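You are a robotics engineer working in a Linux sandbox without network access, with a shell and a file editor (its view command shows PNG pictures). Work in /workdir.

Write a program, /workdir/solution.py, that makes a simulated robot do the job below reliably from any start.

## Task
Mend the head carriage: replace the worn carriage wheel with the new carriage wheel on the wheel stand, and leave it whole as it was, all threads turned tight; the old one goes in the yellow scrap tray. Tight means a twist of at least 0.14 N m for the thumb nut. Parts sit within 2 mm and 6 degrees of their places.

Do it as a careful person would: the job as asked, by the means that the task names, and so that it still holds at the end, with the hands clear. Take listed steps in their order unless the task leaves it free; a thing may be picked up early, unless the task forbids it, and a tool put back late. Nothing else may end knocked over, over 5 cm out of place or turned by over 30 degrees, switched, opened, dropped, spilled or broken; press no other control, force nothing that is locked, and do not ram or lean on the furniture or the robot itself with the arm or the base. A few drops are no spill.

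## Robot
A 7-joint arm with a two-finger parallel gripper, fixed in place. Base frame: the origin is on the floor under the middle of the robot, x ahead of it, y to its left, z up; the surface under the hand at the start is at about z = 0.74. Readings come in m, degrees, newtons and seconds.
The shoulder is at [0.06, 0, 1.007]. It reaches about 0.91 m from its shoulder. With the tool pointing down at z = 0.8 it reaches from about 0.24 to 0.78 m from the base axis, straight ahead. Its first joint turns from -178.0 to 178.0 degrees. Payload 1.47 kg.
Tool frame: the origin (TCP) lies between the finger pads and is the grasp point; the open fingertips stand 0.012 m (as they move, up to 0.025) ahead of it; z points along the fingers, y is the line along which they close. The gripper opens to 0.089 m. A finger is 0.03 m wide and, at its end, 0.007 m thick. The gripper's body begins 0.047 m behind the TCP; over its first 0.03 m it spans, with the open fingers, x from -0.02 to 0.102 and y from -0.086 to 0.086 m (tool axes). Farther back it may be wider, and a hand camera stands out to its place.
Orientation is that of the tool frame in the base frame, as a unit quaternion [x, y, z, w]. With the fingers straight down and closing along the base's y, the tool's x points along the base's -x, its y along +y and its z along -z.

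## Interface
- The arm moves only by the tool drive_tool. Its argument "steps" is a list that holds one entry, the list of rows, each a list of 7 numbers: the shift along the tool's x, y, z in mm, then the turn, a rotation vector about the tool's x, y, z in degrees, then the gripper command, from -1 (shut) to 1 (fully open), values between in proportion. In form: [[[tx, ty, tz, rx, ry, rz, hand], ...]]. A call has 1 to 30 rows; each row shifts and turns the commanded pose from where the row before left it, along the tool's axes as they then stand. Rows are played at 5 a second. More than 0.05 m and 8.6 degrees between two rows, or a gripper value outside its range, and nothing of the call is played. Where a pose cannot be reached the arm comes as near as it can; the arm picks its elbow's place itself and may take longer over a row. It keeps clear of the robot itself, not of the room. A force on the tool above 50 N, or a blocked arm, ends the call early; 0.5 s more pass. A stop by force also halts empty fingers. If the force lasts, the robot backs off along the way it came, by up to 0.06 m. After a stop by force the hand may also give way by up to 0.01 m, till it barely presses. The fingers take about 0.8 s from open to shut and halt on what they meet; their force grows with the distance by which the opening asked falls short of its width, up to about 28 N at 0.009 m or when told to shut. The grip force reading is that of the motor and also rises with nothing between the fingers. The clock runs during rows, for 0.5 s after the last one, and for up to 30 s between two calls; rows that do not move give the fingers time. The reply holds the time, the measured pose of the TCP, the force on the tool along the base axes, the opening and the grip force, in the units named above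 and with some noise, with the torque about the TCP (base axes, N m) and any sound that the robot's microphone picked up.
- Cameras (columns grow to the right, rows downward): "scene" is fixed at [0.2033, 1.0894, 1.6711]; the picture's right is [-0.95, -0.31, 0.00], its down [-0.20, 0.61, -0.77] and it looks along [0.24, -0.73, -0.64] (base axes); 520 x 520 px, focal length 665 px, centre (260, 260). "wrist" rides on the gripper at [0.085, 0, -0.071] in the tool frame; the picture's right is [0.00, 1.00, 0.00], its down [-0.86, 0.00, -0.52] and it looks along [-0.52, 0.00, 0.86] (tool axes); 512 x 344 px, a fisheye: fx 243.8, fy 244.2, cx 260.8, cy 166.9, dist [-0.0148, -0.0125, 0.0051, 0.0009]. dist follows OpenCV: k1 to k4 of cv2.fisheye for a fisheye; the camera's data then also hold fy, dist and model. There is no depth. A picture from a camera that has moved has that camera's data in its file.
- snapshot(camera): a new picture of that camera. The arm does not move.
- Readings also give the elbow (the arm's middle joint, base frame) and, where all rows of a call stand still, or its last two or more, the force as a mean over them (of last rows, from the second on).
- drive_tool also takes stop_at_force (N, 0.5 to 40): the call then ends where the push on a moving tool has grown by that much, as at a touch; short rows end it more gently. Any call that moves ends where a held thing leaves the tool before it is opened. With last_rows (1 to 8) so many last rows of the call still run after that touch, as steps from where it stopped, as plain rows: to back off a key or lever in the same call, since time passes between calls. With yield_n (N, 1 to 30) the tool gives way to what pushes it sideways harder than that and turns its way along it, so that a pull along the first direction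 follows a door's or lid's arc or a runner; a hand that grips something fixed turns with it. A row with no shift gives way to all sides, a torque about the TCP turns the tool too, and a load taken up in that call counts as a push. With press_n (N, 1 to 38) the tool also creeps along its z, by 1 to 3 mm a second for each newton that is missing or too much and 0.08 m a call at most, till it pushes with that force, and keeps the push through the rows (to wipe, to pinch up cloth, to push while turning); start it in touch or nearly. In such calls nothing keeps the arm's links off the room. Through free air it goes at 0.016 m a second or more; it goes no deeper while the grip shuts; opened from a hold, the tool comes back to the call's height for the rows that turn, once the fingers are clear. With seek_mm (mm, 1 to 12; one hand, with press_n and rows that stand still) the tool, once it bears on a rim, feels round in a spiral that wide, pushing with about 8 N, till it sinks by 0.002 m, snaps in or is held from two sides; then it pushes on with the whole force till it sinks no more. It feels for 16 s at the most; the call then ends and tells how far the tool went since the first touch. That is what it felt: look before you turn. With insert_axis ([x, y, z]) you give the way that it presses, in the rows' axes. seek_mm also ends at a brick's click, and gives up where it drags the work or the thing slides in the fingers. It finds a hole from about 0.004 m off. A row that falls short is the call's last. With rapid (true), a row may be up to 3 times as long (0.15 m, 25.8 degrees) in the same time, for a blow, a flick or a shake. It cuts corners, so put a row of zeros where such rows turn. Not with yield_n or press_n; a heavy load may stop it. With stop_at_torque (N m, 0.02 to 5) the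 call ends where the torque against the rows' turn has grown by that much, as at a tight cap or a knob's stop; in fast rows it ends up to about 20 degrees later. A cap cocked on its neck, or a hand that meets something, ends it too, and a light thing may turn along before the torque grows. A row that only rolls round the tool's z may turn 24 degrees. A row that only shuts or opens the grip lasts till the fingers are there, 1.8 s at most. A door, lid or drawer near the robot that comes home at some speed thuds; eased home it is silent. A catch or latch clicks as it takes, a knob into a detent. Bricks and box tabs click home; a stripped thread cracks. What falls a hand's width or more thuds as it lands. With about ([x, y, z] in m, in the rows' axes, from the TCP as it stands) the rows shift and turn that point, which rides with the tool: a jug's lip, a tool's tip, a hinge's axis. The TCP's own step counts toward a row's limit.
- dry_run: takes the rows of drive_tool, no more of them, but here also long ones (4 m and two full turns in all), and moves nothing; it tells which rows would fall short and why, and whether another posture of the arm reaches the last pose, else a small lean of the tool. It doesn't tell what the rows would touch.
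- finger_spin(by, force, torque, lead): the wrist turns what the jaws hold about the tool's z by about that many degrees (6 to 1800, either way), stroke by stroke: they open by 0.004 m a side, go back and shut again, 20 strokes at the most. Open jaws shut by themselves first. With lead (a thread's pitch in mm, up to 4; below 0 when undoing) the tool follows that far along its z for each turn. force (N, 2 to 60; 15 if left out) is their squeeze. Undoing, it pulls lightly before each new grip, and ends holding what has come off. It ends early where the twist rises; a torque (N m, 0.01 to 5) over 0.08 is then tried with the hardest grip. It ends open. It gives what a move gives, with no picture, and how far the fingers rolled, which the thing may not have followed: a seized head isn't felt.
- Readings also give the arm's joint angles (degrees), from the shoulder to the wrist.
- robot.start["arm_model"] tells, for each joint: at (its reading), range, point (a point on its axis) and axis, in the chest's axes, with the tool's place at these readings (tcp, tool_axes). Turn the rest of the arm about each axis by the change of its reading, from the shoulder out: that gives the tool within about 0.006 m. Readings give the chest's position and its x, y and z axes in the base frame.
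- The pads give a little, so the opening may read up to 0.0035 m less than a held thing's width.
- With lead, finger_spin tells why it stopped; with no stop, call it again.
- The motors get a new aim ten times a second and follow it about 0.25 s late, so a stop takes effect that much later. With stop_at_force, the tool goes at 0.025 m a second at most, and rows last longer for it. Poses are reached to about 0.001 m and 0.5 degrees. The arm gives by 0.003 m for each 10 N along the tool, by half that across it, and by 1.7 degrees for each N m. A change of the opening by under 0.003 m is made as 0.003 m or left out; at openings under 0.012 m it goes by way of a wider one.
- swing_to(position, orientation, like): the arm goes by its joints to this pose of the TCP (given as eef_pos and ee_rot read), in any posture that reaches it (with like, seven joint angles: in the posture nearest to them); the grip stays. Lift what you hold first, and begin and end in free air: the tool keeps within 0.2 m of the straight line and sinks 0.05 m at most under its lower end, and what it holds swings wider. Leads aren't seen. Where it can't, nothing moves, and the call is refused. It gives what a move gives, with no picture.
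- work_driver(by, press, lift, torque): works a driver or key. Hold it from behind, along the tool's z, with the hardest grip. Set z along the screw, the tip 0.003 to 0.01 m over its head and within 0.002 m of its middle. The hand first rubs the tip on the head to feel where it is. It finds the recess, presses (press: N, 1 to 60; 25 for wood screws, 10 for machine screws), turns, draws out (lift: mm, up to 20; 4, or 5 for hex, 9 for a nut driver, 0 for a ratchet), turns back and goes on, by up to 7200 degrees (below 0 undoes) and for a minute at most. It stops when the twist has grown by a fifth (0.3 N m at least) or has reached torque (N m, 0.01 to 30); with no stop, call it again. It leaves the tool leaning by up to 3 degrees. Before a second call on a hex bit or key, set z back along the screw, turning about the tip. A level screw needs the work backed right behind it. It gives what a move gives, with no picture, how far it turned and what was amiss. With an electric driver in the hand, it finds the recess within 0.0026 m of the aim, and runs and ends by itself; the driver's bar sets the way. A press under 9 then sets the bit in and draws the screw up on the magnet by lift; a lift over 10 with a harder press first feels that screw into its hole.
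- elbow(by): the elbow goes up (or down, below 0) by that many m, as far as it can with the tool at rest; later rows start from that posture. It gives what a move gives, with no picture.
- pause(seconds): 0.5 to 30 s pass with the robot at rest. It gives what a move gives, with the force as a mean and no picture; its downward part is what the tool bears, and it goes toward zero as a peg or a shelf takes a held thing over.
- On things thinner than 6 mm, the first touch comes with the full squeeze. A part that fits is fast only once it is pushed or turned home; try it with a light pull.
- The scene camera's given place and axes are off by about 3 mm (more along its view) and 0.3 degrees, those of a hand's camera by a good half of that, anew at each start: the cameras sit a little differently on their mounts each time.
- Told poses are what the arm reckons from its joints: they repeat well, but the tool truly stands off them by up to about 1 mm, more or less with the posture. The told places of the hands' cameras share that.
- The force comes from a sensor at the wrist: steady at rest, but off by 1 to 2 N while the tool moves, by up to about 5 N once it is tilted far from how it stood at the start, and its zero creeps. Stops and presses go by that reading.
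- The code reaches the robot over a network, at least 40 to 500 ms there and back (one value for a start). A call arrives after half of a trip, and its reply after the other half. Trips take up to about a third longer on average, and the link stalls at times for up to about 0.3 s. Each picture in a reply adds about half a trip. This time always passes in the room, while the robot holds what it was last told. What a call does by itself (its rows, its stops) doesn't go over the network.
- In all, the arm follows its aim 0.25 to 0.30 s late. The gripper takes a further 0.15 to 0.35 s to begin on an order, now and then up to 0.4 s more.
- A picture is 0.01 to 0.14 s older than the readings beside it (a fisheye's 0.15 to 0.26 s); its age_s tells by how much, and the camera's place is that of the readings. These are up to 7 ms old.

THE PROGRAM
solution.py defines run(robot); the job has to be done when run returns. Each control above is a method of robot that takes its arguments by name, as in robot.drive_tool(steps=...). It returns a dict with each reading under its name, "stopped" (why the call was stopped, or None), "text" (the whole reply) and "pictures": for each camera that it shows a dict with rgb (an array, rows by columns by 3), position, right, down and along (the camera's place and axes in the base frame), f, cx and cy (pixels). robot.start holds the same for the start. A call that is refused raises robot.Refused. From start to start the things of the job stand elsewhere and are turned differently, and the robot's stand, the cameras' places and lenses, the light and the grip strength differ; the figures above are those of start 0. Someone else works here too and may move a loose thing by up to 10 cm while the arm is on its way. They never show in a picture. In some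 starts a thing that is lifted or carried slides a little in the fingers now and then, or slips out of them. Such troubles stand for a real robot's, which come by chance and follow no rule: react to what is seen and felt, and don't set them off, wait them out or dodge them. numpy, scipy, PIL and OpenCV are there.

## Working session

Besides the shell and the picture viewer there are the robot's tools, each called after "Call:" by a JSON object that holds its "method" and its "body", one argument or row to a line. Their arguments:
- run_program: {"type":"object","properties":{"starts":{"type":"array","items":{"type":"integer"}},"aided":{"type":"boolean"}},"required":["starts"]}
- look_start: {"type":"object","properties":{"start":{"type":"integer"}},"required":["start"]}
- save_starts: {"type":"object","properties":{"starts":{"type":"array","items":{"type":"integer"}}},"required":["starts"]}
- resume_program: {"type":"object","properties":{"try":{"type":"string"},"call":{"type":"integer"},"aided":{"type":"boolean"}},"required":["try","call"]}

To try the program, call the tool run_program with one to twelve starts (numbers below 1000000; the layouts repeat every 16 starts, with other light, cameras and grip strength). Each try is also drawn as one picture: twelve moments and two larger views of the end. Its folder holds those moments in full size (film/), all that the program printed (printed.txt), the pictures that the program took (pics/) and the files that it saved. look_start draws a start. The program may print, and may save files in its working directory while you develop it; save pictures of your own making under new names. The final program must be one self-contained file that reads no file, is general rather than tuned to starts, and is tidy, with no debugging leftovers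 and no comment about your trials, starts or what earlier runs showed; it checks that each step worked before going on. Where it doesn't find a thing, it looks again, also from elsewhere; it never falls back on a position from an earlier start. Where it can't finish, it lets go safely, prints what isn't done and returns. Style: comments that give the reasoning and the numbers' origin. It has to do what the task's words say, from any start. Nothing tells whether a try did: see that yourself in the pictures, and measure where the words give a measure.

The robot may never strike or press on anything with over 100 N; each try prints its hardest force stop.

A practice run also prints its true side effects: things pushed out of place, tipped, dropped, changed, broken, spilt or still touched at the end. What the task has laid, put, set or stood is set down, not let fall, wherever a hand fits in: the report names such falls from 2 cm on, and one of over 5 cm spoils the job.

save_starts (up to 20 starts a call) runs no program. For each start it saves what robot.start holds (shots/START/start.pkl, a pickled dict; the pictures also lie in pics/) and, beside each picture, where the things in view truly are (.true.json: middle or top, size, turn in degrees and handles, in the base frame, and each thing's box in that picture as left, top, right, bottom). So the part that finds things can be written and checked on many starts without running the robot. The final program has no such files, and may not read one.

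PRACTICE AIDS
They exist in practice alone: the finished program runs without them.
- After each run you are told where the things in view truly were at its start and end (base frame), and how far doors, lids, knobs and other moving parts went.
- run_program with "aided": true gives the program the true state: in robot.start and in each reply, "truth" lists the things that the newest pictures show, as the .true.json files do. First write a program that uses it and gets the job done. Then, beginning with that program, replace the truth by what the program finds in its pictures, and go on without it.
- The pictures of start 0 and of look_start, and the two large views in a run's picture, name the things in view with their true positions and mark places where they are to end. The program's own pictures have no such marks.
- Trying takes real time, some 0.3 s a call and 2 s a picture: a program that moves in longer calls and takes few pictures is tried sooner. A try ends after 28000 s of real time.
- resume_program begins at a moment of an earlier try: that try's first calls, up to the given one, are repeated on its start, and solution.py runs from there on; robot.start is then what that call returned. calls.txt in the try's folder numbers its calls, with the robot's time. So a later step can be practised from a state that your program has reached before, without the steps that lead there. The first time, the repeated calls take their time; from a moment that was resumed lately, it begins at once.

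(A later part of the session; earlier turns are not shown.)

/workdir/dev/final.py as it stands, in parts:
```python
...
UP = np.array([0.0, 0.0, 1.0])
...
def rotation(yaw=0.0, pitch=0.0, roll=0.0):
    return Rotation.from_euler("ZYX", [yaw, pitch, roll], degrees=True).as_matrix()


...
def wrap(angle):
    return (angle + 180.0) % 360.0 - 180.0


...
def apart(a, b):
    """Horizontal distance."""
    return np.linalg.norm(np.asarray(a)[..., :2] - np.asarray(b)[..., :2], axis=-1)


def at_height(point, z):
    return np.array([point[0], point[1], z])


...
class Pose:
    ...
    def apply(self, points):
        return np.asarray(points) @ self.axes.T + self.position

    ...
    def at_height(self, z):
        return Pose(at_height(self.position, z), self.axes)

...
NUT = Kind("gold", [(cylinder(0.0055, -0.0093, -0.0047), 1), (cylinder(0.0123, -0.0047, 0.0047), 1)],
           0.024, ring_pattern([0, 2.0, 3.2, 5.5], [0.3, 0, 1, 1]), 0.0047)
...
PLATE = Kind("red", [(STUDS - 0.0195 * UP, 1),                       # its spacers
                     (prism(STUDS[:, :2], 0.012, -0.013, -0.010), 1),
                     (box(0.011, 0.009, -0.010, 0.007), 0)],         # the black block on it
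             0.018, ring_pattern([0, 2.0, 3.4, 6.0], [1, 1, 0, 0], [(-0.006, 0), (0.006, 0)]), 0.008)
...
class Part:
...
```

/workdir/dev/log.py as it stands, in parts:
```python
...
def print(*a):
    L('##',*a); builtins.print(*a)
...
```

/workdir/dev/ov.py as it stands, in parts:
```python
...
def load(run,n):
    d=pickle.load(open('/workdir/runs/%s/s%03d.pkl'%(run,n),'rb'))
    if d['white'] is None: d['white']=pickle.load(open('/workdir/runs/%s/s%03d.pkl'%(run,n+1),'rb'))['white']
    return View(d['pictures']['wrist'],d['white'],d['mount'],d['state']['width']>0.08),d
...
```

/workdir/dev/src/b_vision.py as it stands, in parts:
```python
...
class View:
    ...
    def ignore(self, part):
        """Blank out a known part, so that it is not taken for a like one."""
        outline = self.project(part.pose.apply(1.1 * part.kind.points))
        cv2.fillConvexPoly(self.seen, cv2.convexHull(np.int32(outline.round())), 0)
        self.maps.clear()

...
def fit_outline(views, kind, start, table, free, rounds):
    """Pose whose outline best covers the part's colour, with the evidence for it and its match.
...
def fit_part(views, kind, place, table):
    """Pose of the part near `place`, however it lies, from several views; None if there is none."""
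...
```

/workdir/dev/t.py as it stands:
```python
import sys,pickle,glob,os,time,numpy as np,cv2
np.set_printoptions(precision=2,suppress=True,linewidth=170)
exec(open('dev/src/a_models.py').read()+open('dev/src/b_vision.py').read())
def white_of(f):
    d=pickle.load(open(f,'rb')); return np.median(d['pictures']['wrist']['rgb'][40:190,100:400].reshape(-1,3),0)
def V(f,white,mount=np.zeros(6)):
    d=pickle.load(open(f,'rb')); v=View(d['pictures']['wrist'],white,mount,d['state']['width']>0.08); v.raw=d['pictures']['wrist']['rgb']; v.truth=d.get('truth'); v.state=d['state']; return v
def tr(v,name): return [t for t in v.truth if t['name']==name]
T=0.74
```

View /workdir/tmp/a.png

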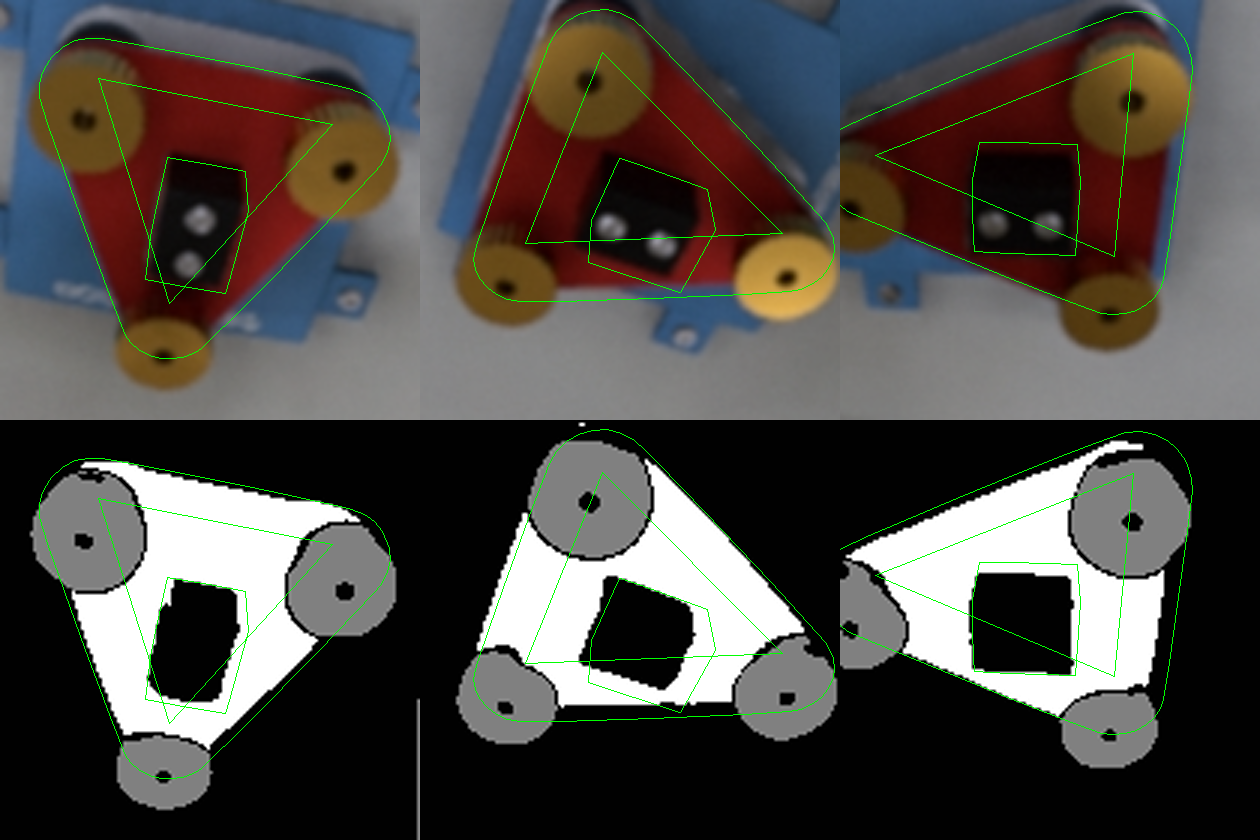

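View /workdir/tmp/b.png

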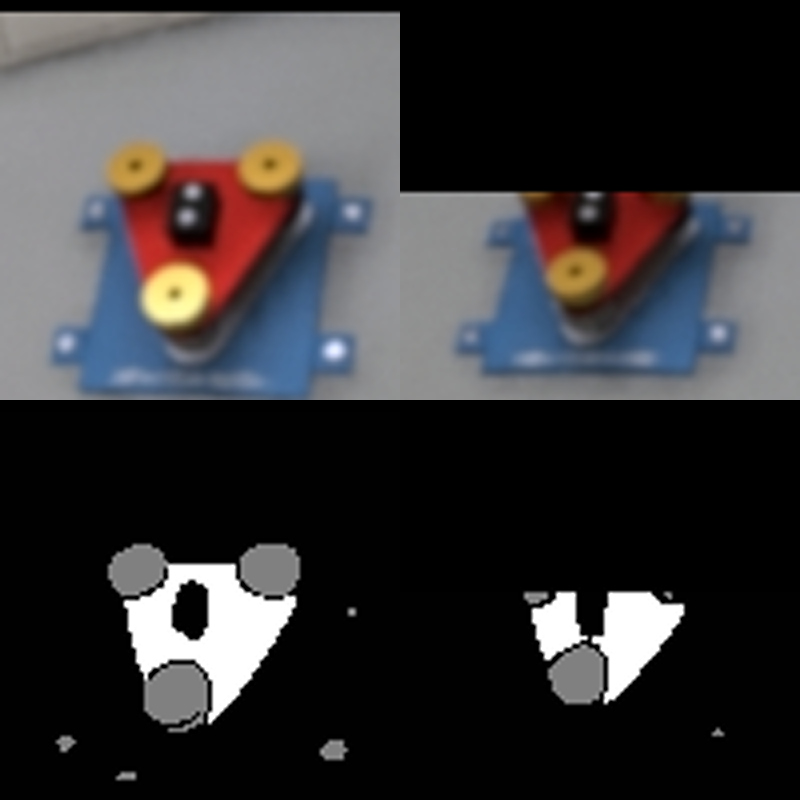

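```bash
cd /workdir; for p in "7 566" "3 476" "15 470" "5 479"; do set -- $p; echo "=== $1"; sed -n "$(($2-22)),$(($2+34))p" runs/019_start$1/log.txt | grep -v snap | cut -c1-200; done
```

```text
=== 7
< put_on False cpu 2.6
> put_on front plate
> locate front plate
      drive3 c410 t948 [0.6932 0.1391 0.8159] [-0.1  0.   0. ] F [0.4, -0.3, 0.2] Tz -0.01 w 0.0281 j [1, 0, 13]  
      drive3 c411 t950 [0.694  0.1396 0.8301] [12.5  0.   0. ] F [0.3, -0.4, 0.4] Tz -0.01 w 0.0883 j [3, -2, 1]  
      drive2 c414 t951 [0.6958 0.1391 0.8308] [12.4 -0.1 -0. ] F [0.2, -0.2, 0.2] Tz -0.01 w 0.0883 j [3, -2, 1]  
      drive12 c417 t955 [0.6958 0.1395 0.8303] [-67.4   0.1  -0.3] F [0.2, -0.4, 0.4] Tz 0.0 w 0.0883 j [-12, 9, 75]  
      drive22 c420 t960 [0.696  0.1389 0.8303] [92.3 -0.   0.2] F [0.4, -0.2, 0.3] Tz -0.01 w 0.0883 j [18, -14, -73]  
< locate [0.6952 0.1379 0.7787] [-127.6    6.8  -10.1] level False TRUE [0.686, 0.138, 0.778] yaw -90.0 tilt 0 cpu 1.8
> pick_up front plate
> choose_grasp front plate
< choose_grasp [0.6952 0.1379 0.7787] [-127.6    6.8  -10.1] False cpu 0.0
      drive30 c423 t969 [0.6967 0.1322 0.815 ] [-127.8    6.8  -10.4] F [0.4, -0.4, 0.5] Tz 0.0 w 0.0281 j [-16, 26, 123]  
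      drive2 c424 t970 [0.6972 0.1318 0.8078] [-127.7    6.7  -10.4] F [0.4, -0.1, 0.7] Tz 0.01 w 0.0281 j [-16, 26, 122]  
      drive2 c425 t971 [0.6964 0.1338 0.7976] [-127.6    6.9  -10.1] F [0.3, -0.2, 0.2] Tz 0.01 w 0.0281 j [-16, 26, 122]  
      drive2 c426 t972 [0.6966 0.1337 0.7996] [-127.6    7.   -10. ] F [0.1, -0.3, 0.4] Tz 0.0 w 0.0281 j [-16, 26, 122]  
      drive2 c427 t974 [0.6964 0.1335 0.7982] [-127.6    6.9  -10.1] F [0.5, -0.2, 0.2] Tz 0.01 w 0.0281 j [-16, 26, 122]  
      drive10 c428 t976 [0.6967 0.1356 0.7924] [-127.6    6.5  -10.1] F [0.4, -0.1, 1.4] Tz 0.0 w 0.0281 j [-16, 26, 122] {'stop_at_force': 5} stopped in row 7: the force on the tool changed by as muc
## Trying again: the fingers met something beside the front plate.
> free_hand
> chart_table
      drive3 c429 t977 [0.6954 0.1356 0.8154] [-127.5    6.5  -10. ] F [0.5, -0.3, 0.5] Tz 0.01 w 0.0281 j [-16, 25, 123]  
      drive24 c430 t982 [0.5467 0.1078 1.0104] [ 12.4 -25.1  -0. ] F [0.1, -0.1, 0.5] Tz 0.02 w 0.0888 j [-16, -8, 6]  
< chart_table tray [0.6962 0.3735 0.7405] [-90.6   0.    0. ] cpu 0.3
> put_on front plate
> locate front plate
      drive7 c433 t985 [0.6958 0.1378 0.8304] [12.1  0.1  0.2] F [0.4, -0.2, 0.5] Tz 0.0 w 0.0888 j [-15, 12, -6]  
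      drive2 c436 t987 [0.6942 0.14   0.8304] [12.1  0.1  0.2] F [0.2, -0.3, 0.3] Tz 0.0 w 0.0888 j [-15, 12, -6]  
      drive11 c439 t990 [0.695  0.1397 0.83  ] [-67.6  -0.1   0.1] F [0.5, -0.2, 0.2] Tz 0.0 w 0.0888 j [-30, 23, 68]  
      drive22 c442 t996 [0.6953 0.1396 0.8308] [92.5  0.1 -0.2] F [0.3, -0.4, 0.4] Tz 0.0 w 0.0888 j [-1, 0, -80]  
< locate [0.6928 0.1391 0.784 ] [-0.1  0.   0. ] level True TRUE [0.686, 0.138, 0.778] yaw -90.0 tilt 0 cpu 1.8
< put_on True cpu 1.8
> chart_table
      drive15 c444 t1001 [0.5464 0.1071 1.0104] [ 12.5 -25.1  -0.1] F [0.2, 0.1, 0.4] Tz 0.01 w 0.0888 j [0, 0, 0]  
< chart_table tray [0.6945 0.3731 0.7405] [-90.2   0.    0. ] cpu 0.3
> put_on_nut 2
> locate thumb nut
      drive6 c447 t1004 [0.579  0.1395 0.8301] [15.2  0.1  0.2] F [0.5, -0.4, 0.3] Tz 0.0 w 0.0888 j [-1, 1, -1]  
      drive2 c450 t1005 [0.5834 0.1401 0.8306] [15.2 -0.   0.2] F [0.0, -0.4, 0.5] Tz 0.0 w 0.0888 j [-1, 1, -1]  
      drive12 c453 t1009 [0.5835 0.1401 0.8306] [-65.2  -0.3  -0.2] F [0.3, -0.4, 0.7] Tz 0.0 w 0.0888 j [-13, 6, 76]  
      drive22 c456 t1014 [0.5835 0.1395 0.8305] [94.9  0.  -0.2] F [0.1, -0.1, 0.4] Tz 0.0 w 0.0888 j [12, -6, -76]  
< locate [0.5799 0.14   0.7498] [0. 0. 0.] level True TRUE [0.58, 0.139, 0.747] yaw -103.0 tilt 0 cpu 2.0
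> pick_up thumb nut
=== 3
      drive1 c337 t868 [0.6929 0.1394 0.7845] [0.  0.1 0.2] F [-1.0, -0.5, 0.2] Tz 0.01 w 0.028 j [-13, 11, 6]  
< put_on False cpu 3.1
> put_on front plate
> locate front plate
      drive3 c339 t869 [0.6925 0.1392 0.8155] [0.  0.1 0.1] F [-0.7, -0.5, 0.1] Tz 0.0 w 0.028 j [-13, 10, 7]  
      drive3 c340 t871 [0.6918 0.1388 0.8306] [12.4  0.1  0.2] F [-0.8, -0.2, 0.3] Tz 0.01 w 0.0883 j [-11, 8, -5]  
      drive2 c343 t873 [0.6945 0.1386 0.8306] [12.4  0.1  0.2] F [-1.0, -0.6, 0.3] Tz 0.0 w 0.0883 j [-11, 8, -5]  
      drive12 c346 t878 [0.6947 0.1388 0.831 ] [92.3 -0.1 -0.1] F [-1.3, -0.5, 0.3] Tz 0.01 w 0.0883 j [5, -4, -78]  
      drive22 c349 t884 [0.6946 0.1387 0.8299] [-67.8  -0.3  -0.2] F [-1.0, -0.2, 0.2] Tz 0.02 w 0.0883 j [-25, 19, 70]  
< locate [0.6937 0.1375 0.7793] [-128.3    6.9  -10.7] level False TRUE [0.685, 0.138, 0.778] yaw -90.0 tilt 0 cpu 1.7
> pick_up front plate
> choose_grasp front plate
< choose_grasp [0.6937 0.1375 0.7793] [-128.3    6.9  -10.7] False cpu 0.0
      drive12 c352 t889 [0.696  0.1313 0.8085] [-128.3    6.8  -10.6] F [-1.3, -0.4, 0.4] Tz -0.04 w 0.0285 j [-28, 35, 118]  
      drive2 c353 t890 [0.6954 0.1334 0.7992] [-128.3    6.8  -10.6] F [-1.2, -0.3, 0.4] Tz -0.03 w 0.0285 j [-27, 36, 118]  
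      drive2 c354 t892 [0.6942 0.1336 0.7983] [-128.3    6.8  -10.6] F [-1.3, -0.3, 0.3] Tz -0.04 w 0.0285 j [-27, 36, 118]  
      drive2 c355 t893 [0.6954 0.1328 0.7992] [-128.1    7.   -10.7] F [-1.0, -0.4, -0.2] Tz -0.03 w 0.0285 j [-30, 38, 117]  
      drive11 c356 t895 [0.6961 0.135  0.7925] [-128.1    7.   -10.7] F [-1.2, -0.4, 1.5] Tz -0.03 w 0.0285 j [-29, 38, 117] {'stop_at_force': 5} stopped in row 8: the force on the tool changed by as 
## Trying again: the fingers met something beside the front plate.
> free_hand
> chart_table
      drive3 c357 t897 [0.695  0.1345 0.8155] [-128.1    7.   -10.7] F [-1.3, -0.4, 0.2] Tz -0.05 w 0.0285 j [-30, 37, 118]  
      drive24 c358 t902 [0.5446 0.1064 1.0105] [ 12.1 -25.2   0.2] F [-0.6, -0.1, 0.2] Tz 0.0 w 0.0888 j [-34, -17, 13]  
< chart_table tray [0.6942 0.3718 0.7407] [-90.4   0.    0. ] cpu 0.4
> put_on front plate
> locate front plate
      drive7 c361 t906 [0.6924 0.1378 0.8298] [12.3  0.3  0.2] F [-0.7, 0.1, 0.3] Tz 0.01 w 0.0888 j [-31, 24, -13]  
      drive2 c364 t908 [0.6955 0.1393 0.8311] [12.3 -0.2 -0.1] F [-1.0, 0.1, 0.2] Tz 0.01 w 0.0888 j [-31, 24, -12]  
      drive12 c367 t912 [0.696  0.1392 0.8302] [92.3  0.1  0.1] F [-0.9, -0.6, 0.1] Tz 0.01 w 0.0888 j [-16, 13, -87]  
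      drive22 c370 t918 [0.6951 0.1393 0.8309] [-67.7   0.1   0.1] F [-0.9, -0.3, 0.2] Tz 0.01 w 0.0888 j [-43, 35, 62]  
< locate [0.6916 0.1392 0.7842] [-0.3  0.   0. ] level True TRUE [0.686, 0.138, 0.778] yaw -90.0 tilt 0 cpu 1.7
< put_on True cpu 1.7
> chart_table
      drive15 c372 t924 [0.5453 0.1056 1.0117] [ 12.4 -25.2  -0.1] F [-0.5, 0.0, 0.1] Tz 0.0 w 0.0888 j [-53, -33, 24]  
      swing c373 t926 [0.5456 0.1067 1.0107] [ 12.6 -24.9  -0.3] F [-0.7, -0.3, 0.1] Tz 0.02 w 0.0888 j [0, 0, 0]  
      drive2 c374 t928 [0.5442 0.1062 1.0109] [ 11.9 -25.1   0.3] F [-0.8, -0.7, 0.1] Tz 0.04 w 0.0888 j [0, 0, 0]  
< chart_table tray [0.6937 0.3724 0.7407] [-89.9   0.    0. ] cpu 0.3
> put_on_nut 2
> locate thumb nut
      drive6 c377 t931 [0.5775 0.1394 0.8299] [15.2  0.1  0.4] F [-0.5, -0.2, -0.4] Tz 0.01 w 0.0888 j [1, 0, 0]  
      drive2 c380 t933 [0.5799 0.1385 0.8307] [14.7 -0.   0.3] F [-0.9, -0.4, 0.2] Tz 0.01 w 0.0888 j [1, 0, 0]  
      drive12 c383 t937 [0.5804 0.1389 0.8312] [-65.1   0.    0. ] F [-0.6, -0.1, 0.1] Tz 0.01 w 0.0888 j [-10, 5, 77]  
      drive22 c386 t943 [0.5797 0.1384 0.831 ] [94.9 -0.   0.2] F [-0.8, -0.1, 0.0] Tz 0.0 w 0.0888 j [14, -6, -76]  
=== 15
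< put_on False cpu 1.9
> put_on front plate
> locate front plate
      drive3 c334 t797 [0.5942 0.1388 0.8157] [ 0.1 -0.1 -0.2] F [-0.3, 0.0, -0.5] Tz 0.05 w 0.0281 j [27, -16, 25]  
      drive3 c335 t799 [0.5954 0.139  0.8304] [14.4  0.3  0.2] F [-0.2, -0.2, -0.5] Tz 0.04 w 0.0888 j [30, -16, 11]  
      drive2 c338 t801 [0.5968 0.1384 0.8306] [14.4  0.3  0.2] F [-0.3, -0.1, -0.7] Tz 0.04 w 0.0888 j [30, -16, 11]  
      drive12 c341 t804 [0.5968 0.1396 0.8305] [-65.5  -0.1   0.2] F [-0.3, -0.1, -0.5] Tz 0.04 w 0.0888 j [15, -8, 85]  
      drive22 c344 t810 [0.5965 0.1388 0.831 ] [94.5  0.   0. ] F [0.1, 0.1, -0.6] Tz 0.04 w 0.0888 j [44, -26, -63]  
< locate [0.5966 0.137  0.7802] [-126.3    8.7   -9.6] level False TRUE [0.586, 0.138, 0.778] yaw -90.0 tilt 0 cpu 1.8
> pick_up front plate
> choose_grasp front plate
< choose_grasp [0.5966 0.137  0.7802] [-126.3    8.7   -9.6] False cpu 0.0
      drive30 c347 t818 [0.5985 0.1299 0.8157] [-126.4    8.6   -9.6] F [-0.2, -0.3, -0.3] Tz 0.03 w 0.0278 j [8, 12, 126]  
      drive2 c348 t819 [0.5983 0.1309 0.8098] [-126.1    8.6   -9.6] F [-0.1, -0.3, -0.4] Tz 0.04 w 0.0278 j [8, 13, 126]  
      drive2 c349 t820 [0.597  0.1323 0.7996] [-126.1    8.6   -9.6] F [-0.2, -0.3, -0.5] Tz 0.03 w 0.0278 j [8, 13, 126]  
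      drive2 c350 t822 [0.598  0.133  0.7997] [-126.6    8.6   -9.6] F [-0.3, -0.4, -0.6] Tz 0.03 w 0.0278 j [8, 13, 126]  
      drive2 c351 t823 [0.598  0.133  0.7996] [-126.1    8.6   -9.6] F [-0.4, -0.5, -0.6] Tz 0.03 w 0.0278 j [8, 13, 126]  
      drive10 c352 t825 [0.5977 0.1338 0.7933] [-126.1    8.5   -9.8] F [-0.2, 0.1, 0.4] Tz 0.03 w 0.0281 j [8, 13, 126] {'stop_at_force': 5} stopped in row 7: the force on the tool changed by as much
## Trying again: the fingers met something beside the front plate.
> free_hand
> chart_table
      drive3 c353 t826 [0.5974 0.1339 0.816 ] [-126.2    9.    -9.9] F [-0.1, -0.2, -0.2] Tz 0.03 w 0.0278 j [8, 13, 126]  
      drive25 c354 t832 [0.4471 0.1015 1.0096] [ 14.1 -25.4   0.2] F [-0.1, 0.0, -0.6] Tz 0.03 w 0.0888 j [-5, -5, 4]  
< chart_table tray [0.6083 0.268  0.7407] [-71.   0.   0.] cpu 0.5
> put_on front plate
> locate front plate
      drive7 c357 t834 [0.5965 0.1367 0.8298] [14.1 -0.1 -0.1] F [0.1, -0.2, -0.7] Tz 0.05 w 0.0888 j [-6, 3, -2]  
      drive2 c360 t836 [0.5966 0.139  0.8311] [14.6 -0.2 -0.1] F [0.3, -0.1, -0.4] Tz 0.04 w 0.0888 j [-6, 3, -2]  
      drive12 c363 t840 [0.5961 0.1383 0.8306] [-65.5   0.    0. ] F [-0.5, -0.4, -0.6] Tz 0.04 w 0.0888 j [-18, 10, 74]  
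      drive22 c366 t845 [0.5961 0.1395 0.8306] [94.8 -0.   0.2] F [0.0, -0.2, -0.3] Tz 0.03 w 0.0888 j [9, -4, -77]  
< locate [0.5938 0.1381 0.7842] [0.1 0.  0. ] level True TRUE [0.586, 0.138, 0.778] yaw -90.0 tilt 0 cpu 2.0
< put_on True cpu 2.0
> chart_table
      drive15 c368 t851 [0.4483 0.1003 1.0106] [ 14.2 -25.    0. ] F [-0.4, -0.2, -0.6] Tz 0.04 w 0.0888 j [13, 13, -10]  
< chart_table tray [0.6082 0.2686 0.7407] [-70.9   0.    0. ] cpu 0.3
> put_on_nut 2
> locate thumb nut
      drive6 c371 t853 [0.4809 0.1396 0.8307] [18.2 -0.1 -0. ] F [-0.4, -0.3, -0.7] Tz 0.03 w 0.0888 j [21, -3, 2]  
      drive2 c374 t855 [0.482  0.1387 0.8307] [18.2 -0.1 -0. ] F [-0.2, -0.5, -0.8] Tz 0.03 w 0.0888 j [21, -3, 2]  
      drive12 c377 t858 [0.4828 0.1389 0.8307] [-61.8   0.1  -0.1] F [-0.2, -0.1, -0.3] Tz 0.04 w 0.0888 j [16, -2, 82]  
      drive22 c380 t864 [0.4819 0.1389 0.8307] [98.5  0.2  0.3] F [-0.2, 0.2, -0.7] Tz 0.03 w 0.0888 j [24, -3, -78]  
< locate [0.4806 0.1393 0.7505] [ 4.5  0.8 22.1] level False TRUE [0.48, 0.139, 0.747] yaw -136.0 tilt 0 cpu 1.5
> pick_up thumb nut
=== 5
< put_on False cpu 2.8
> put_on front plate
> locate front plate
      drive3 c343 t919 [0.6948 0.0871 0.8154] [ 0.2  0.1 -0.2] F [-0.2, -0.5, -0.2] Tz -0.01 w 0.0281 j [0, 0, 8]  
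      drive2 c344 t921 [0.6937 0.0879 0.8299] [7.7 0.2 0.2] F [-0.2, -0.4, -0.3] Tz -0.01 w 0.0889 j [1, -1, 1]  
      drive2 c347 t923 [0.6957 0.0898 0.8302] [7.7 0.2 0.2] F [-0.2, -0.6, -0.2] Tz -0.01 w 0.0889 j [1, -1, 1]  
      drive12 c350 t928 [0.6958 0.0895 0.8296] [-71.7   0.1   0.1] F [0.0, -0.4, -0.2] Tz 0.0 w 0.0889 j [-13, 10, 74]  
      drive21 c353 t934 [0.6957 0.0892 0.8303] [87.9  0.1 -0.1] F [0.0, -0.6, -0.2] Tz -0.01 w 0.0889 j [16, -12, -73]  
< locate [0.6955 0.0861 0.7789] [-127.9    6.8  -10. ] level False TRUE [0.686, 0.088, 0.778] yaw -90.0 tilt 0 cpu 1.7
> pick_up front plate
> choose_grasp front plate
< choose_grasp [0.6955 0.0861 0.7789] [-127.9    6.8  -10. ] False cpu 0.0
      drive30 c356 t944 [0.6975 0.0801 0.8151] [-127.8    6.7   -9.9] F [-0.1, -0.6, -0.1] Tz -0.01 w 0.0285 j [-18, 26, 118]  
      drive2 c357 t945 [0.6978 0.0803 0.8079] [-127.7    6.7   -9.9] F [0.0, -0.8, 0.1] Tz -0.01 w 0.0285 j [-18, 26, 118]  
      drive2 c358 t946 [0.6962 0.0822 0.7984] [-127.7    6.7   -9.9] F [0.1, -0.8, -0.2] Tz -0.01 w 0.0285 j [-17, 26, 117]  
      drive2 c359 t948 [0.6975 0.0825 0.7986] [-128.2    6.6   -9.8] F [0.0, -0.7, -0.2] Tz -0.02 w 0.0285 j [-17, 26, 118]  
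      drive2 c360 t949 [0.6963 0.0821 0.7981] [-127.8    7.2  -10. ] F [0.1, -0.6, -0.2] Tz -0.01 w 0.0285 j [-17, 27, 117]  
      drive10 c361 t952 [0.6966 0.0837 0.7919] [-127.7    7.3  -10. ] F [-0.6, -0.9, 1.2] Tz 0.01 w 0.0285 j [-17, 27, 117] {'stop_at_force': 5} stopped in row 7: the force on the tool changed by as m
## Trying again: the fingers met something beside the front plate.
> free_hand
> chart_table
      drive3 c362 t953 [0.6964 0.0835 0.8149] [-127.8    6.9  -10.2] F [0.0, -0.6, -0.3] Tz -0.01 w 0.0285 j [-17, 26, 118]  
      drive24 c363 t959 [0.5448 0.0675 1.0102] [  7.8 -25.2  -0.3] F [0.0, -1.0, 0.0] Tz 0.06 w 0.0889 j [-19, -10, 8]  
< chart_table tray [0.6956 0.3216 0.7401] [-90.4   0.    0. ] cpu 0.4
> put_on front plate
> locate front plate
      drive7 c366 t963 [0.6947 0.086  0.8293] [ 7.5  0.4 -0.2] F [0.2, -0.5, 0.1] Tz -0.01 w 0.0889 j [-18, 13, -7]  
      drive2 c369 t965 [0.6979 0.0882 0.8299] [7.7 0.1 0. ] F [0.1, -0.8, 0.0] Tz 0.0 w 0.0889 j [-17, 13, -7]  
      drive11 c372 t970 [0.6973 0.0885 0.8302] [-72.    0.2  -0.1] F [0.0, -0.8, -0.1] Tz -0.01 w 0.0889 j [-32, 25, 67]  
      drive22 c375 t976 [0.6977 0.0881 0.8302] [87.9  0.1 -0.2] F [-0.3, -0.8, 0.0] Tz 0.0 w 0.0889 j [-4, 3, -82]  
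< locate [0.6932 0.0873 0.7836] [-0.1  0.   0. ] level True TRUE [0.686, 0.088, 0.778] yaw -90.0 tilt 0 cpu 2.3
< put_on True cpu 2.3
> chart_table
      drive15 c377 t983 [0.5439 0.0664 1.0099] [  7.6 -25.   -0.1] F [0.1, -0.8, 0.2] Tz 0.05 w 0.0889 j [-3, -2, 1]  
< chart_table tray [0.6954 0.3219 0.7401] [-90.6   0.    0. ] cpu 0.6
> put_on_nut 2
> locate thumb nut
      drive6 c380 t986 [0.5818 0.1043 0.8297] [11.4  0.1  0.1] F [0.2, -0.5, 0.0] Tz 0.0 w 0.0889 j [-1, 1, 0]  
      drive2 c383 t989 [0.5857 0.1043 0.8305] [11.4 -0.   0.1] F [0.1, -0.6, 0.0] Tz -0.01 w 0.0889 j [-1, 1, -1]  
      drive12 c386 t993 [0.5865 0.1042 0.8306] [-68.8   0.2   0. ] F [0.1, -0.5, -0.2] Tz 0.0 w 0.0889 j [-13, 6, 76]  
      drive22 c389 t1000 [0.5851 0.1032 0.8304] [91.5  0.2  0. ] F [0.0, -0.6, 0.2] Tz -0.01 w 0.0889 j [12, -6, -76]  
< locate [0.5819 0.1038 0.7494] [0. 0. 0.] level True TRUE [0.582, 0.104, 0.747] yaw -158.0 tilt 0 cpu 1.7
> pick_up thumb nut
```

```bash
cd /workdir; cat dev/t5.py; echo ------; cat dev/t7.py; ls runs | tr '\n' ' '; du -sh runs
```

```text
exec(open('dev/t.py').read())
mounts=pickle.load(open('tmp/mounts.pkl','rb'))
K={'thumb nut':NUT,'worn carriage wheel':WORN_WHEEL,'front plate':PLATE}
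cases=[(f'runs/{r}_start{s}/{t}_%d.pkl',s,nm,(0,1,2)) for r,s in (('015',5),('016',2)) for t,nm in (('side1','thumb nut'),('flip1','thumb nut'),('side2','thumb nut'),('back','thumb nut'),('oncar','thumb nut'),('wflat','worn carriage wheel'),('wside','worn carriage wheel'),('pflat','front plate'),('paskew','front plate'))]
cases+=[('runs/012_start4/lost%d.pkl',4,'thumb nut',(1,2,3)),('runs/012_start7/lost%d.pkl',7,'worn carriage wheel',(1,2,3))]
for f,s,nm,idx in cases:
    w=white_of(f'runs/012_start{s}/o0.pkl'); vs=[V(f%i,w,mounts[s]) for i in idx]
    tcp=np.mean([v.state['eef_pos'] for v in vs[1:]],0)
    ts=tr(vs[1],nm) or tr(vs[0],nm)
    if not ts: print(f,'none'); continue
    t=min(ts,key=lambda t:apart(t['centre'],tcp)); p=np.array(t['centre']); t0=time.time()
    r=fit_part(vs,K[nm],p+[0.004,-0.005,0],T)
    print(f[5:-7],'true',p,t['yaw'],t['tilt'],t['foot_top_z'],'|',None if r is None else ((r.position-p)*1000,'tilt %.0f yaw %.0f'%(r.tilt,r.yaw),r.axes[:,2]),'%.1fs'%(time.time()-t0))
------
import sys,glob,collections
exec(open('/workdir/dev/ov.py').read())
if len(sys.argv)>1: exec(open(sys.argv[1]).read())
for run in sorted(glob.glob('runs/018_*')):
    run=run[5:]; res=collections.defaultdict(list); false=[]
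    for n in range(6,len(glob.glob(f'runs/{run}/s*.pkl'))+1):
        v,d=load(run,n)
        if v.pose.z>0.95: continue
        pl=[t for t in d['truth'] if t['name']=='front plate']
        ws=[t for t in d['truth'] if 'carriage wheel' in t['name']]
        for t in ws:
            p=np.array(t['centre']); dd=v.pose.position-p; ang=np.degrees(np.arctan2(np.hypot(*dd[:2]),dd[2]))
            if ang>46 or t['tilt']>3 or any(apart(q['centre'],p)<0.05 and q['centre'][2]>0.77 for q in pl): continue
            if d['state']['width']>0.08 and v.sample(v.seen,[[p]])[0,0]<1: continue
            if d['state']['width']<0.08 and apart(d['state']['eef_pos'],p)>0.012: continue
            where={0.759:'stud',0.757:'stand',0.749:'tray',0.745:'table'}.get(round(p[2],3),'air')
            s,pls=v.mark_scores(WHEEL,Pose(p),0.004)
            res[t['name'][:4],where,'<21' if ang<21 else '<30' if ang<30 else '<46'].append(float(s.max()))
        if d['state']['width']>0.08 and n%3==0:
            c=at_height(d['state']['eef_pos'],0.748)
            s,pls=v.seen_mark_scores(WHEEL,Pose(c),0.12)
            for t in ws: s[apart(pls,t['centre'])<0.022]=0
            false.append(float(s.max()))
    print(run,'false',np.round(sorted(false)[-4:],2))
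    print('  ',' | '.join('%s %s %s %.2f-%.2f'%(*k,min(x),max(x)) for k,x in sorted(res.items())))
002_start0 003_start0 004_start0 005_start0 006_start0 007_start0 008_start11 008_start13 008_start14 008_start15 008_start2 008_start3 008_start4 008_start5 008_start6 008_start7 008_start8 008_start9 009_start0 010_start0 011_start0 011_start14 011_start2 011_start5 012_start0 012_start1 012_start10 012_start13 012_start14 012_start2 012_start3 012_start4 012_start5 012_start6 012_start7 012_start9 013_start3 014_start1 015_start5 016_start2 017_start0 017_start8 018_start0 018_start13 018_start15 018_start4 018_start7 018_start8 019_start10 019_start12 019_start13 019_start14 019_start15 019_start2 019_start3 019_start4 019_start5 019_start7 019_start8 019_start9 2.5G	runs
```

```bash
cd /workdir; for d in runs/019_*; do grep -h '^< locate' $d/log.txt | sed "s#^#${d#runs/019_} #" ; done | awk '{print}' | grep 'level False' | cut -c1-170
```

```text
start13 < locate [ 0.5846 -0.0001  0.7446] [180.   0. 180.] level False  cpu 1.7
start13 < locate [0.5778 0.0672 0.7528] [ 166.3   84.5 -118.8] level False TRUE [0.577, 0.069, 0.752] yaw 14.0 tilt 90 cpu 1.7
start13 < locate [0.5782 0.0111 0.751 ] [ 39.8 -15.   16.4] level False TRUE [0.577, 0.011, 0.747] yaw -40.0 tilt 0 cpu 2.0
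start14 < locate [0.6447 0.006  0.7501] [36.5 15.3 35.6] level False TRUE [0.643, 0.006, 0.749] yaw -110.0 tilt 38 cpu 1.3
start15 < locate [0.5966 0.137  0.7802] [-126.3    8.7   -9.6] level False TRUE [0.586, 0.138, 0.778] yaw -90.0 tilt 0 cpu 1.8
start15 < locate [0.4806 0.1393 0.7505] [ 4.5  0.8 22.1] level False TRUE [0.48, 0.139, 0.747] yaw -136.0 tilt 0 cpu 1.5
start3 < locate [0.6937 0.1375 0.7793] [-128.3    6.9  -10.7] level False TRUE [0.685, 0.138, 0.778] yaw -90.0 tilt 0 cpu 1.7
start5 < locate [0.6955 0.0861 0.7789] [-127.9    6.8  -10. ] level False TRUE [0.686, 0.088, 0.778] yaw -90.0 tilt 0 cpu 1.7
start5 < locate [0.6966 0.1936 0.7507] [-1.7 23.6 35.2] level False TRUE [0.696, 0.195, 0.749] yaw 160.0 tilt 38 cpu 1.2
start7 < locate [0.6952 0.1379 0.7787] [-127.6    6.8  -10.1] level False TRUE [0.686, 0.138, 0.778] yaw -90.0 tilt 0 cpu 1.8
```

```bash
cd /workdir; cat > dev/t9.py <<'E'
# replay of every logged locate: t9.py kind [patch]
import sys,glob,re,time
exec(open('/workdir/dev/ov.py').read())
np.set_printoptions(precision=1,suppress=True,linewidth=200)
def cases(kindname,pat='runs/01[7-9]_*'):
    for r in sorted(glob.glob(pat))+sorted(glob.glob('runs/02*')):
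        try: lines=open(r+'/log.txt').read().split('\n')
        except FileNotFoundError: continue
        table=None
        for i,l in enumerate(lines):
            if l.startswith('< find_carriage'): table=float(re.search(r'table ([\d.]+)',l)[1])
            if l.startswith('> locate'): name=l[9:]; snaps=[]; hands=[]
            m=re.match(r'\s+snap (\d+)',l)
            if m and 'snaps' in dir(): snaps.append(int(m[1]))
            if l.startswith('< locate') and kindname in name and table:
                m=re.search(r'TRUE (\[.*?\]) yaw (\S+) tilt (\S+)',l)
                if not m: continue
                yield r[5:],snaps[-3:],table,np.array(eval(m[1])),float(m[2]),float(m[3]),l
def views_of(run,snaps,kindname,p):
    vs=[];others=[]
    for n in snaps:
        v,d=load(run,n); vs.append(v); others+=[t for t in d['truth'] or [] if t['name']==kindname and 'nut' in kindname and apart(t['centre'],p)>0.01]
    for v in vs:
        for t in others: v.ignore(Part('',NUT,Pose(np.array(t['centre'])+0.0025*UP)))
    return vs,np.array(d['state']['eef_pos'])
if __name__=='__main__':
    if len(sys.argv)>2: exec(open(sys.argv[2]).read())
    kn=sys.argv[1]; kind={'plate':PLATE,'nut':NUT}[kn]; full={'plate':'front plate','nut':'thumb nut'}[kn]
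    bad=0;N=0;T=0
    for run,snaps,table,p,yaw,tilt,l in cases(kn):
        vs,tcp=views_of(run,snaps,full,p); t0=time.time()
        r=fit_part(vs,kind,at_height(p+[0.003,0.002,0],table+0.008),table); T+=time.time()-t0; N+=1
        if r is None: print(run,snaps,'NONE'); bad+=1; continue
        if kind is PLATE:
            c=r.apply([-0.0075,0,-0.006]); e=(c-p)*1000; ey=wrap(r.yaw-yaw-90)
        else: e=(r.position-0.0023*r.axes[:,2]-p)*1000; ey=0
        ok=abs(ey)<4 and abs(r.tilt-tilt)<(8 if kind is PLATE or tilt<5 else 15) and np.hypot(*e[:2])<3 and abs(e[2])<4.5
        bad+=not ok
        if not ok or kind is PLATE: print(run,snaps,'z %.3f'%p[2],e,'eyaw %.1f tilt %.0f/%.0f'%(ey,r.tilt,tilt),'' if ok else 'BAD')
    print('bad',bad,'of',N,'cpu each %.1f'%(T/N))
E
(python3 dev/t9.py plate > tmp/p.txt &  python3 dev/t9.py nut > tmp/n.txt; wait); cat tmp/p.txt tmp/n.txt
```

```text
018_start0 [31, 32, 33] z 0.753 [ 0.1 -0.8  0.2] eyaw -0.2 tilt 1/0 
018_start0 [61, 62, 63] z 0.753 [ 0.1 -0.6  0.4] eyaw -0.4 tilt 1/0 
018_start0 [68, 69, 70] z 0.778 [-0.5 -0.5 -1.5] eyaw -0.1 tilt 1/0 
018_start13 [36, 37, 38] z 0.753 [-0.   0.2  0.9] eyaw 0.3 tilt 0/0 
018_start15 [36, 37, 38] z 0.753 [ 0.4 -0.   0.2] eyaw 0.6 tilt 0/0 
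018_start4 [31, 32, 33] z 0.753 [ 0.6 -0.1  0. ] eyaw -0.4 tilt 0/0 
018_start7 [32, 33, 34] z 0.753 [-0.9  0.7  0.1] eyaw 0.4 tilt 0/0 
018_start8 [31, 32, 33] z 0.753 [-1.5 -1.1 -1.2] eyaw 0.5 tilt 0/0 
019_start10 [31, 32, 33] z 0.753 [ 16.2 -12.1   0.9] eyaw 114.7 tilt 1/0 BAD
019_start10 [60, 61, 62] z 0.753 [ 16.7 -12.2   1.1] eyaw 115.2 tilt 2/0 BAD
019_start10 [66, 67, 68] z 0.753 [-0.3  0.1  0.5] eyaw -0.4 tilt 0/0 
019_start10 [73, 74, 75] z 0.778 [-0.  -0.5 -1.1] eyaw -0.5 tilt 0/0 
019_start12 [32, 33, 34] z 0.753 [-0.9  0.1  0.4] eyaw -0.1 tilt 0/0 
019_start12 [61, 62, 63] z 0.753 [-0.9 -0.   0.3] eyaw -0.1 tilt 0/0 
019_start12 [68, 69, 70] z 0.778 [-0.9  0.2 -1.5] eyaw 0.1 tilt 0/0 
019_start13 [42, 43, 44] z 0.753 [0.7 0.4 0.9] eyaw 0.1 tilt 0/0 
019_start13 [71, 72, 73] z 0.753 [ 1.1 -0.2  0.8] eyaw 0.1 tilt 0/0 
019_start13 [78, 79, 80] z 0.778 [ 1.1 -0.2 -1.1] eyaw 0.0 tilt 1/0 
019_start14 [36, 37, 38] z 0.753 [-0.6  0.3 -0.5] eyaw 0.3 tilt 1/0 
019_start14 [65, 66, 67] z 0.753 [-0.6  0.2 -0.5] eyaw 0.4 tilt 1/0 
019_start14 [71, 72, 73] z 0.753 [-0.8  0.7 -0.6] eyaw 0.4 tilt 0/0 
019_start14 [78, 79, 80] z 0.778 [-1.   1.1 -2.2] eyaw -0.3 tilt 0/0 
019_start15 [32, 33, 34] z 0.753 [0.8 0.3 0.2] eyaw 0.6 tilt 0/0 
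019_start15 [61, 62, 63] z 0.753 [ 0.6 -0.   0.2] eyaw 0.3 tilt 0/0 
019_start15 [68, 69, 70] z 0.778 [-0.1  0.4 -1.9] eyaw -0.0 tilt 1/0 
019_start15 [73, 74, 75] z 0.778 [ 0.3  0.3 -2.2] eyaw 0.1 tilt 1/0 
019_start2 [31, 32, 33] z 0.753 [-0.8 -0.3 -0.2] eyaw 0.1 tilt 0/0 
019_start2 [61, 62, 63] z 0.753 [-1.  -0.5 -0.1] eyaw 0.2 tilt 0/0 
019_start2 [68, 69, 70] z 0.778 [-0.8 -0.4 -2.3] eyaw -0.6 tilt 1/0 
019_start3 [32, 33, 34] z 0.753 [-2.3 -0.2  0.2] eyaw -0.2 tilt 0/0 
019_start3 [61, 62, 63] z 0.753 [-2.4  0.3  0.2] eyaw 0.2 tilt 0/0 
019_start3 [68, 69, 70] z 0.778 [-1.4  0.9 -1.6] eyaw -0.1 tilt 1/0 
019_start3 [73, 74, 75] z 0.778 [12.7  7.2 -2.9] eyaw -126.9 tilt 13/0 BAD
019_start4 [31, 32, 33] z 0.753 [ 0.6 -0.8  0.1] eyaw 0.7 tilt 1/0 
019_start4 [60, 61, 62] z 0.753 [ 0.7 -0.5 -0.1] eyaw 0.9 tilt 0/0 
019_start4 [67, 68, 69] z 0.778 [ 0.  -0.3 -2.3] eyaw -0.3 tilt 1/0 
019_start5 [31, 32, 33] z 0.753 [ 17.4 -11.2  -0.2] eyaw 115.5 tilt 0/0 BAD
019_start5 [60, 61, 62] z 0.753 [ 17.5 -10.9  -0.1] eyaw 116.0 tilt 0/0 BAD
019_start5 [67, 68, 69] z 0.778 [-0.3 -0.7 -2.2] eyaw 0.2 tilt 1/0 
019_start5 [72, 73, 74] z 0.778 [-0.4 -0.7 -2.2] eyaw -0.1 tilt 1/0 
019_start7 [52, 53, 54] z 0.753 [-0.6  0.3  0. ] eyaw 0.4 tilt 0/0 
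019_start7 [81, 82, 83] z 0.753 [-0.3  0.9  0. ] eyaw 0.3 tilt 0/0 
019_start7 [88, 89, 90] z 0.778 [-1.   1.1 -2.8] eyaw -0.1 tilt 1/0 
019_start7 [93, 94, 95] z 0.778 [-0.8  1.1 -3.6] eyaw -0.0 tilt 1/0 
019_start8 [31, 32, 33] z 0.753 [-1.4 -1.2 -0.9] eyaw 0.8 tilt 0/0 
019_start8 [65, 66, 67] z 0.753 [-1.4 -1.2 -0.9] eyaw 0.4 tilt 0/0 
019_start8 [72, 73, 74] z 0.778 [15.1  9.4 -3.3] eyaw -115.2 tilt 0/0 BAD
019_start9 [32, 33, 34] z 0.753 [ 0.7 -0.3  0.5] eyaw -0.0 tilt 0/0 
019_start9 [61, 62, 63] z 0.753 [ 18.7 -10.4   0.9] eyaw 115.2 tilt 1/0 BAD
019_start9 [68, 69, 70] z 0.778 [-0.   0.3 -1.2] eyaw -0.4 tilt 1/0 
bad 7 of 50 cpu each 1.8
019_start13 [83, 84, 85] z 0.747 [1.1 0.9 1.9] eyaw 0.0 tilt 22/0 BAD
019_start15 [10, 11, 12] z 0.747 [0.8 0.7 1.5] eyaw 0.0 tilt 24/0 BAD
019_start15 [78, 79, 80] z 0.747 [0.4 1.1 1.4] eyaw 0.0 tilt 23/0 BAD
019_start15 [83, 84, 85] z 0.747 [0.6 1.  1.3] eyaw 0.0 tilt 22/0 BAD
bad 4 of 118 cpu each 1.4
```

```bash
cd /workdir; grep -n -B12 -A12 '## Trying again: the front plate is no' runs/019_start10/log.txt runs/019_start14/log.txt | grep -E '< locate|##' | cut -c1-200;  grep -n -B22 -A22 '## Trying again: the thumb nut is no' runs/019_start5/log.txt | grep -E '< locate|##' | cut -c1-200
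cat > dev/t10.py <<'E'
exec(open('/workdir/dev/t9.py').read().split("if __name__")[0])
res=[]
for run,snaps,table,p,yaw,tilt,l in cases('nut'):
    vs,tcp=views_of(run,snaps,'thumb nut',p)
    middle=p+[0.001,0.001,0.002]
    attitudes = [(0, 0), (0, 180)] + [(yaw, 75) for yaw in range(0, 360, 60)]
    fits=sorted((fit_outline(vs,NUT,Pose(middle,rotation(*a)),table,range(6),1) for a in attitudes),key=lambda f:-f[1])
    free=max((fit_outline(vs,NUT,f[0],table,range(6),3) for f in fits[:3]),key=lambda f:f[1])
    flat=fit_outline(vs,NUT,Pose(free[0].position),table,[0,1,2],3)
    res.append((tilt,round(flat[1]/free[1],3),round(free[0].tilt),round(free[2],2),run,snaps))
res.sort()
for r in res[:12]+[r for r in res if r[0]>3]: print(r)
print(sorted(r[2] for r in res if r[0]<3)[-20:]); print(sorted(r[3] for r in res)[:10])
E
python3 dev/t10.py
```

```text
runs/019_start10/log.txt-426-< locate [0.5304 0.0969 0.7605] [-3.6  0.   0. ] level True TRUE [0.523, 0.097, 0.753] yaw -93.0 tilt 0 cpu 1.8
runs/019_start10/log.txt:432:## Trying again: the front plate is no longer where it was.
runs/019_start14/log.txt-451-< locate [0.4779 0.2464 0.7593] [0.6 0.  0. ] level True TRUE [0.471, 0.246, 0.753] yaw -90.0 tilt 0 cpu 2.0
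runs/019_start14/log.txt:457:## Trying again: the front plate is no longer where it was.
603-< locate [0.6876 0.197  0.7494] [0. 0. 0.] level True TRUE [0.688, 0.197, 0.747] yaw -178.0 tilt 0 cpu 1.5
609:## Trying again: the thumb nut is no longer where it was.
626-< locate [0.7816 0.1698 0.7494] [0. 0. 0.] level True TRUE [0.781, 0.17, 0.747] yaw -176.0 tilt 0 cpu 2.0
(0.0, np.float64(0.957), 171, np.float64(0.88), '017_start8', [10, 11, 12])
(0.0, np.float64(0.959), 170, np.float64(0.89), '017_start8', [22, 23, 24])
(0.0, np.float64(0.967), 169, np.float64(0.87), '017_start8', [27, 28, 29])
(0.0, np.float64(0.972), 169, np.float64(0.88), '017_start8', [35, 36, 37])
(0.0, np.float64(0.982), 12, np.float64(0.86), '017_start0', [22, 23, 24])
(0.0, np.float64(0.982), 19, np.float64(0.85), '019_start4', [82, 83, 84])
(0.0, np.float64(0.983), 20, np.float64(0.86), '018_start4', [10, 11, 12])
(0.0, np.float64(0.983), 21, np.float64(0.82), '019_start15', [24, 25, 26])
(0.0, np.float64(0.983), 23, np.float64(0.82), '019_start15', [78, 79, 80])
(0.0, np.float64(0.984), 18, np.float64(0.84), '018_start7', [11, 12, 13])
(0.0, np.float64(0.984), 19, np.float64(0.85), '019_start4', [92, 93, 94])
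(0.0, np.float64(0.984), 20, np.float64(0.86), '018_start13', [17, 18, 19])
(38.0, np.float64(0.804), 43, np.float64(0.93), '017_start0', [18, 19, 20])
(38.0, np.float64(0.853), 42, np.float64(0.86), '019_start5', [105, 106, 107])
(38.0, np.float64(0.887), 43, np.float64(0.86), '017_start8', [18, 19, 20])
(38.0, np.float64(0.904), 39, np.float64(0.82), '017_start8', [31, 32, 33])
(38.0, np.float64(0.907), 42, np.float64(0.83), '017_start8', [43, 44, 45])
(38.0, np.float64(0.93), 39, np.float64(0.87), '019_start14', [11, 12, 13])
(90.0, np.float64(0.354), 91, np.float64(0.75), '017_start0', [14, 15, 16])
(90.0, np.float64(0.487), 93, np.float64(0.77), '019_start13', [30, 31, 32])
[20, 20, 20, 20, 20, 20, 21, 21, 21, 21, 21, 21, 23, 23, 23, 169, 169, 170, 171, 171]
[np.float64(0.75), np.float64(0.77), np.float64(0.8), np.float64(0.8), np.float64(0.8), np.float64(0.81), np.float64(0.81), np.float64(0.81), np.float64(0.82), np.float64(0.82)]
```

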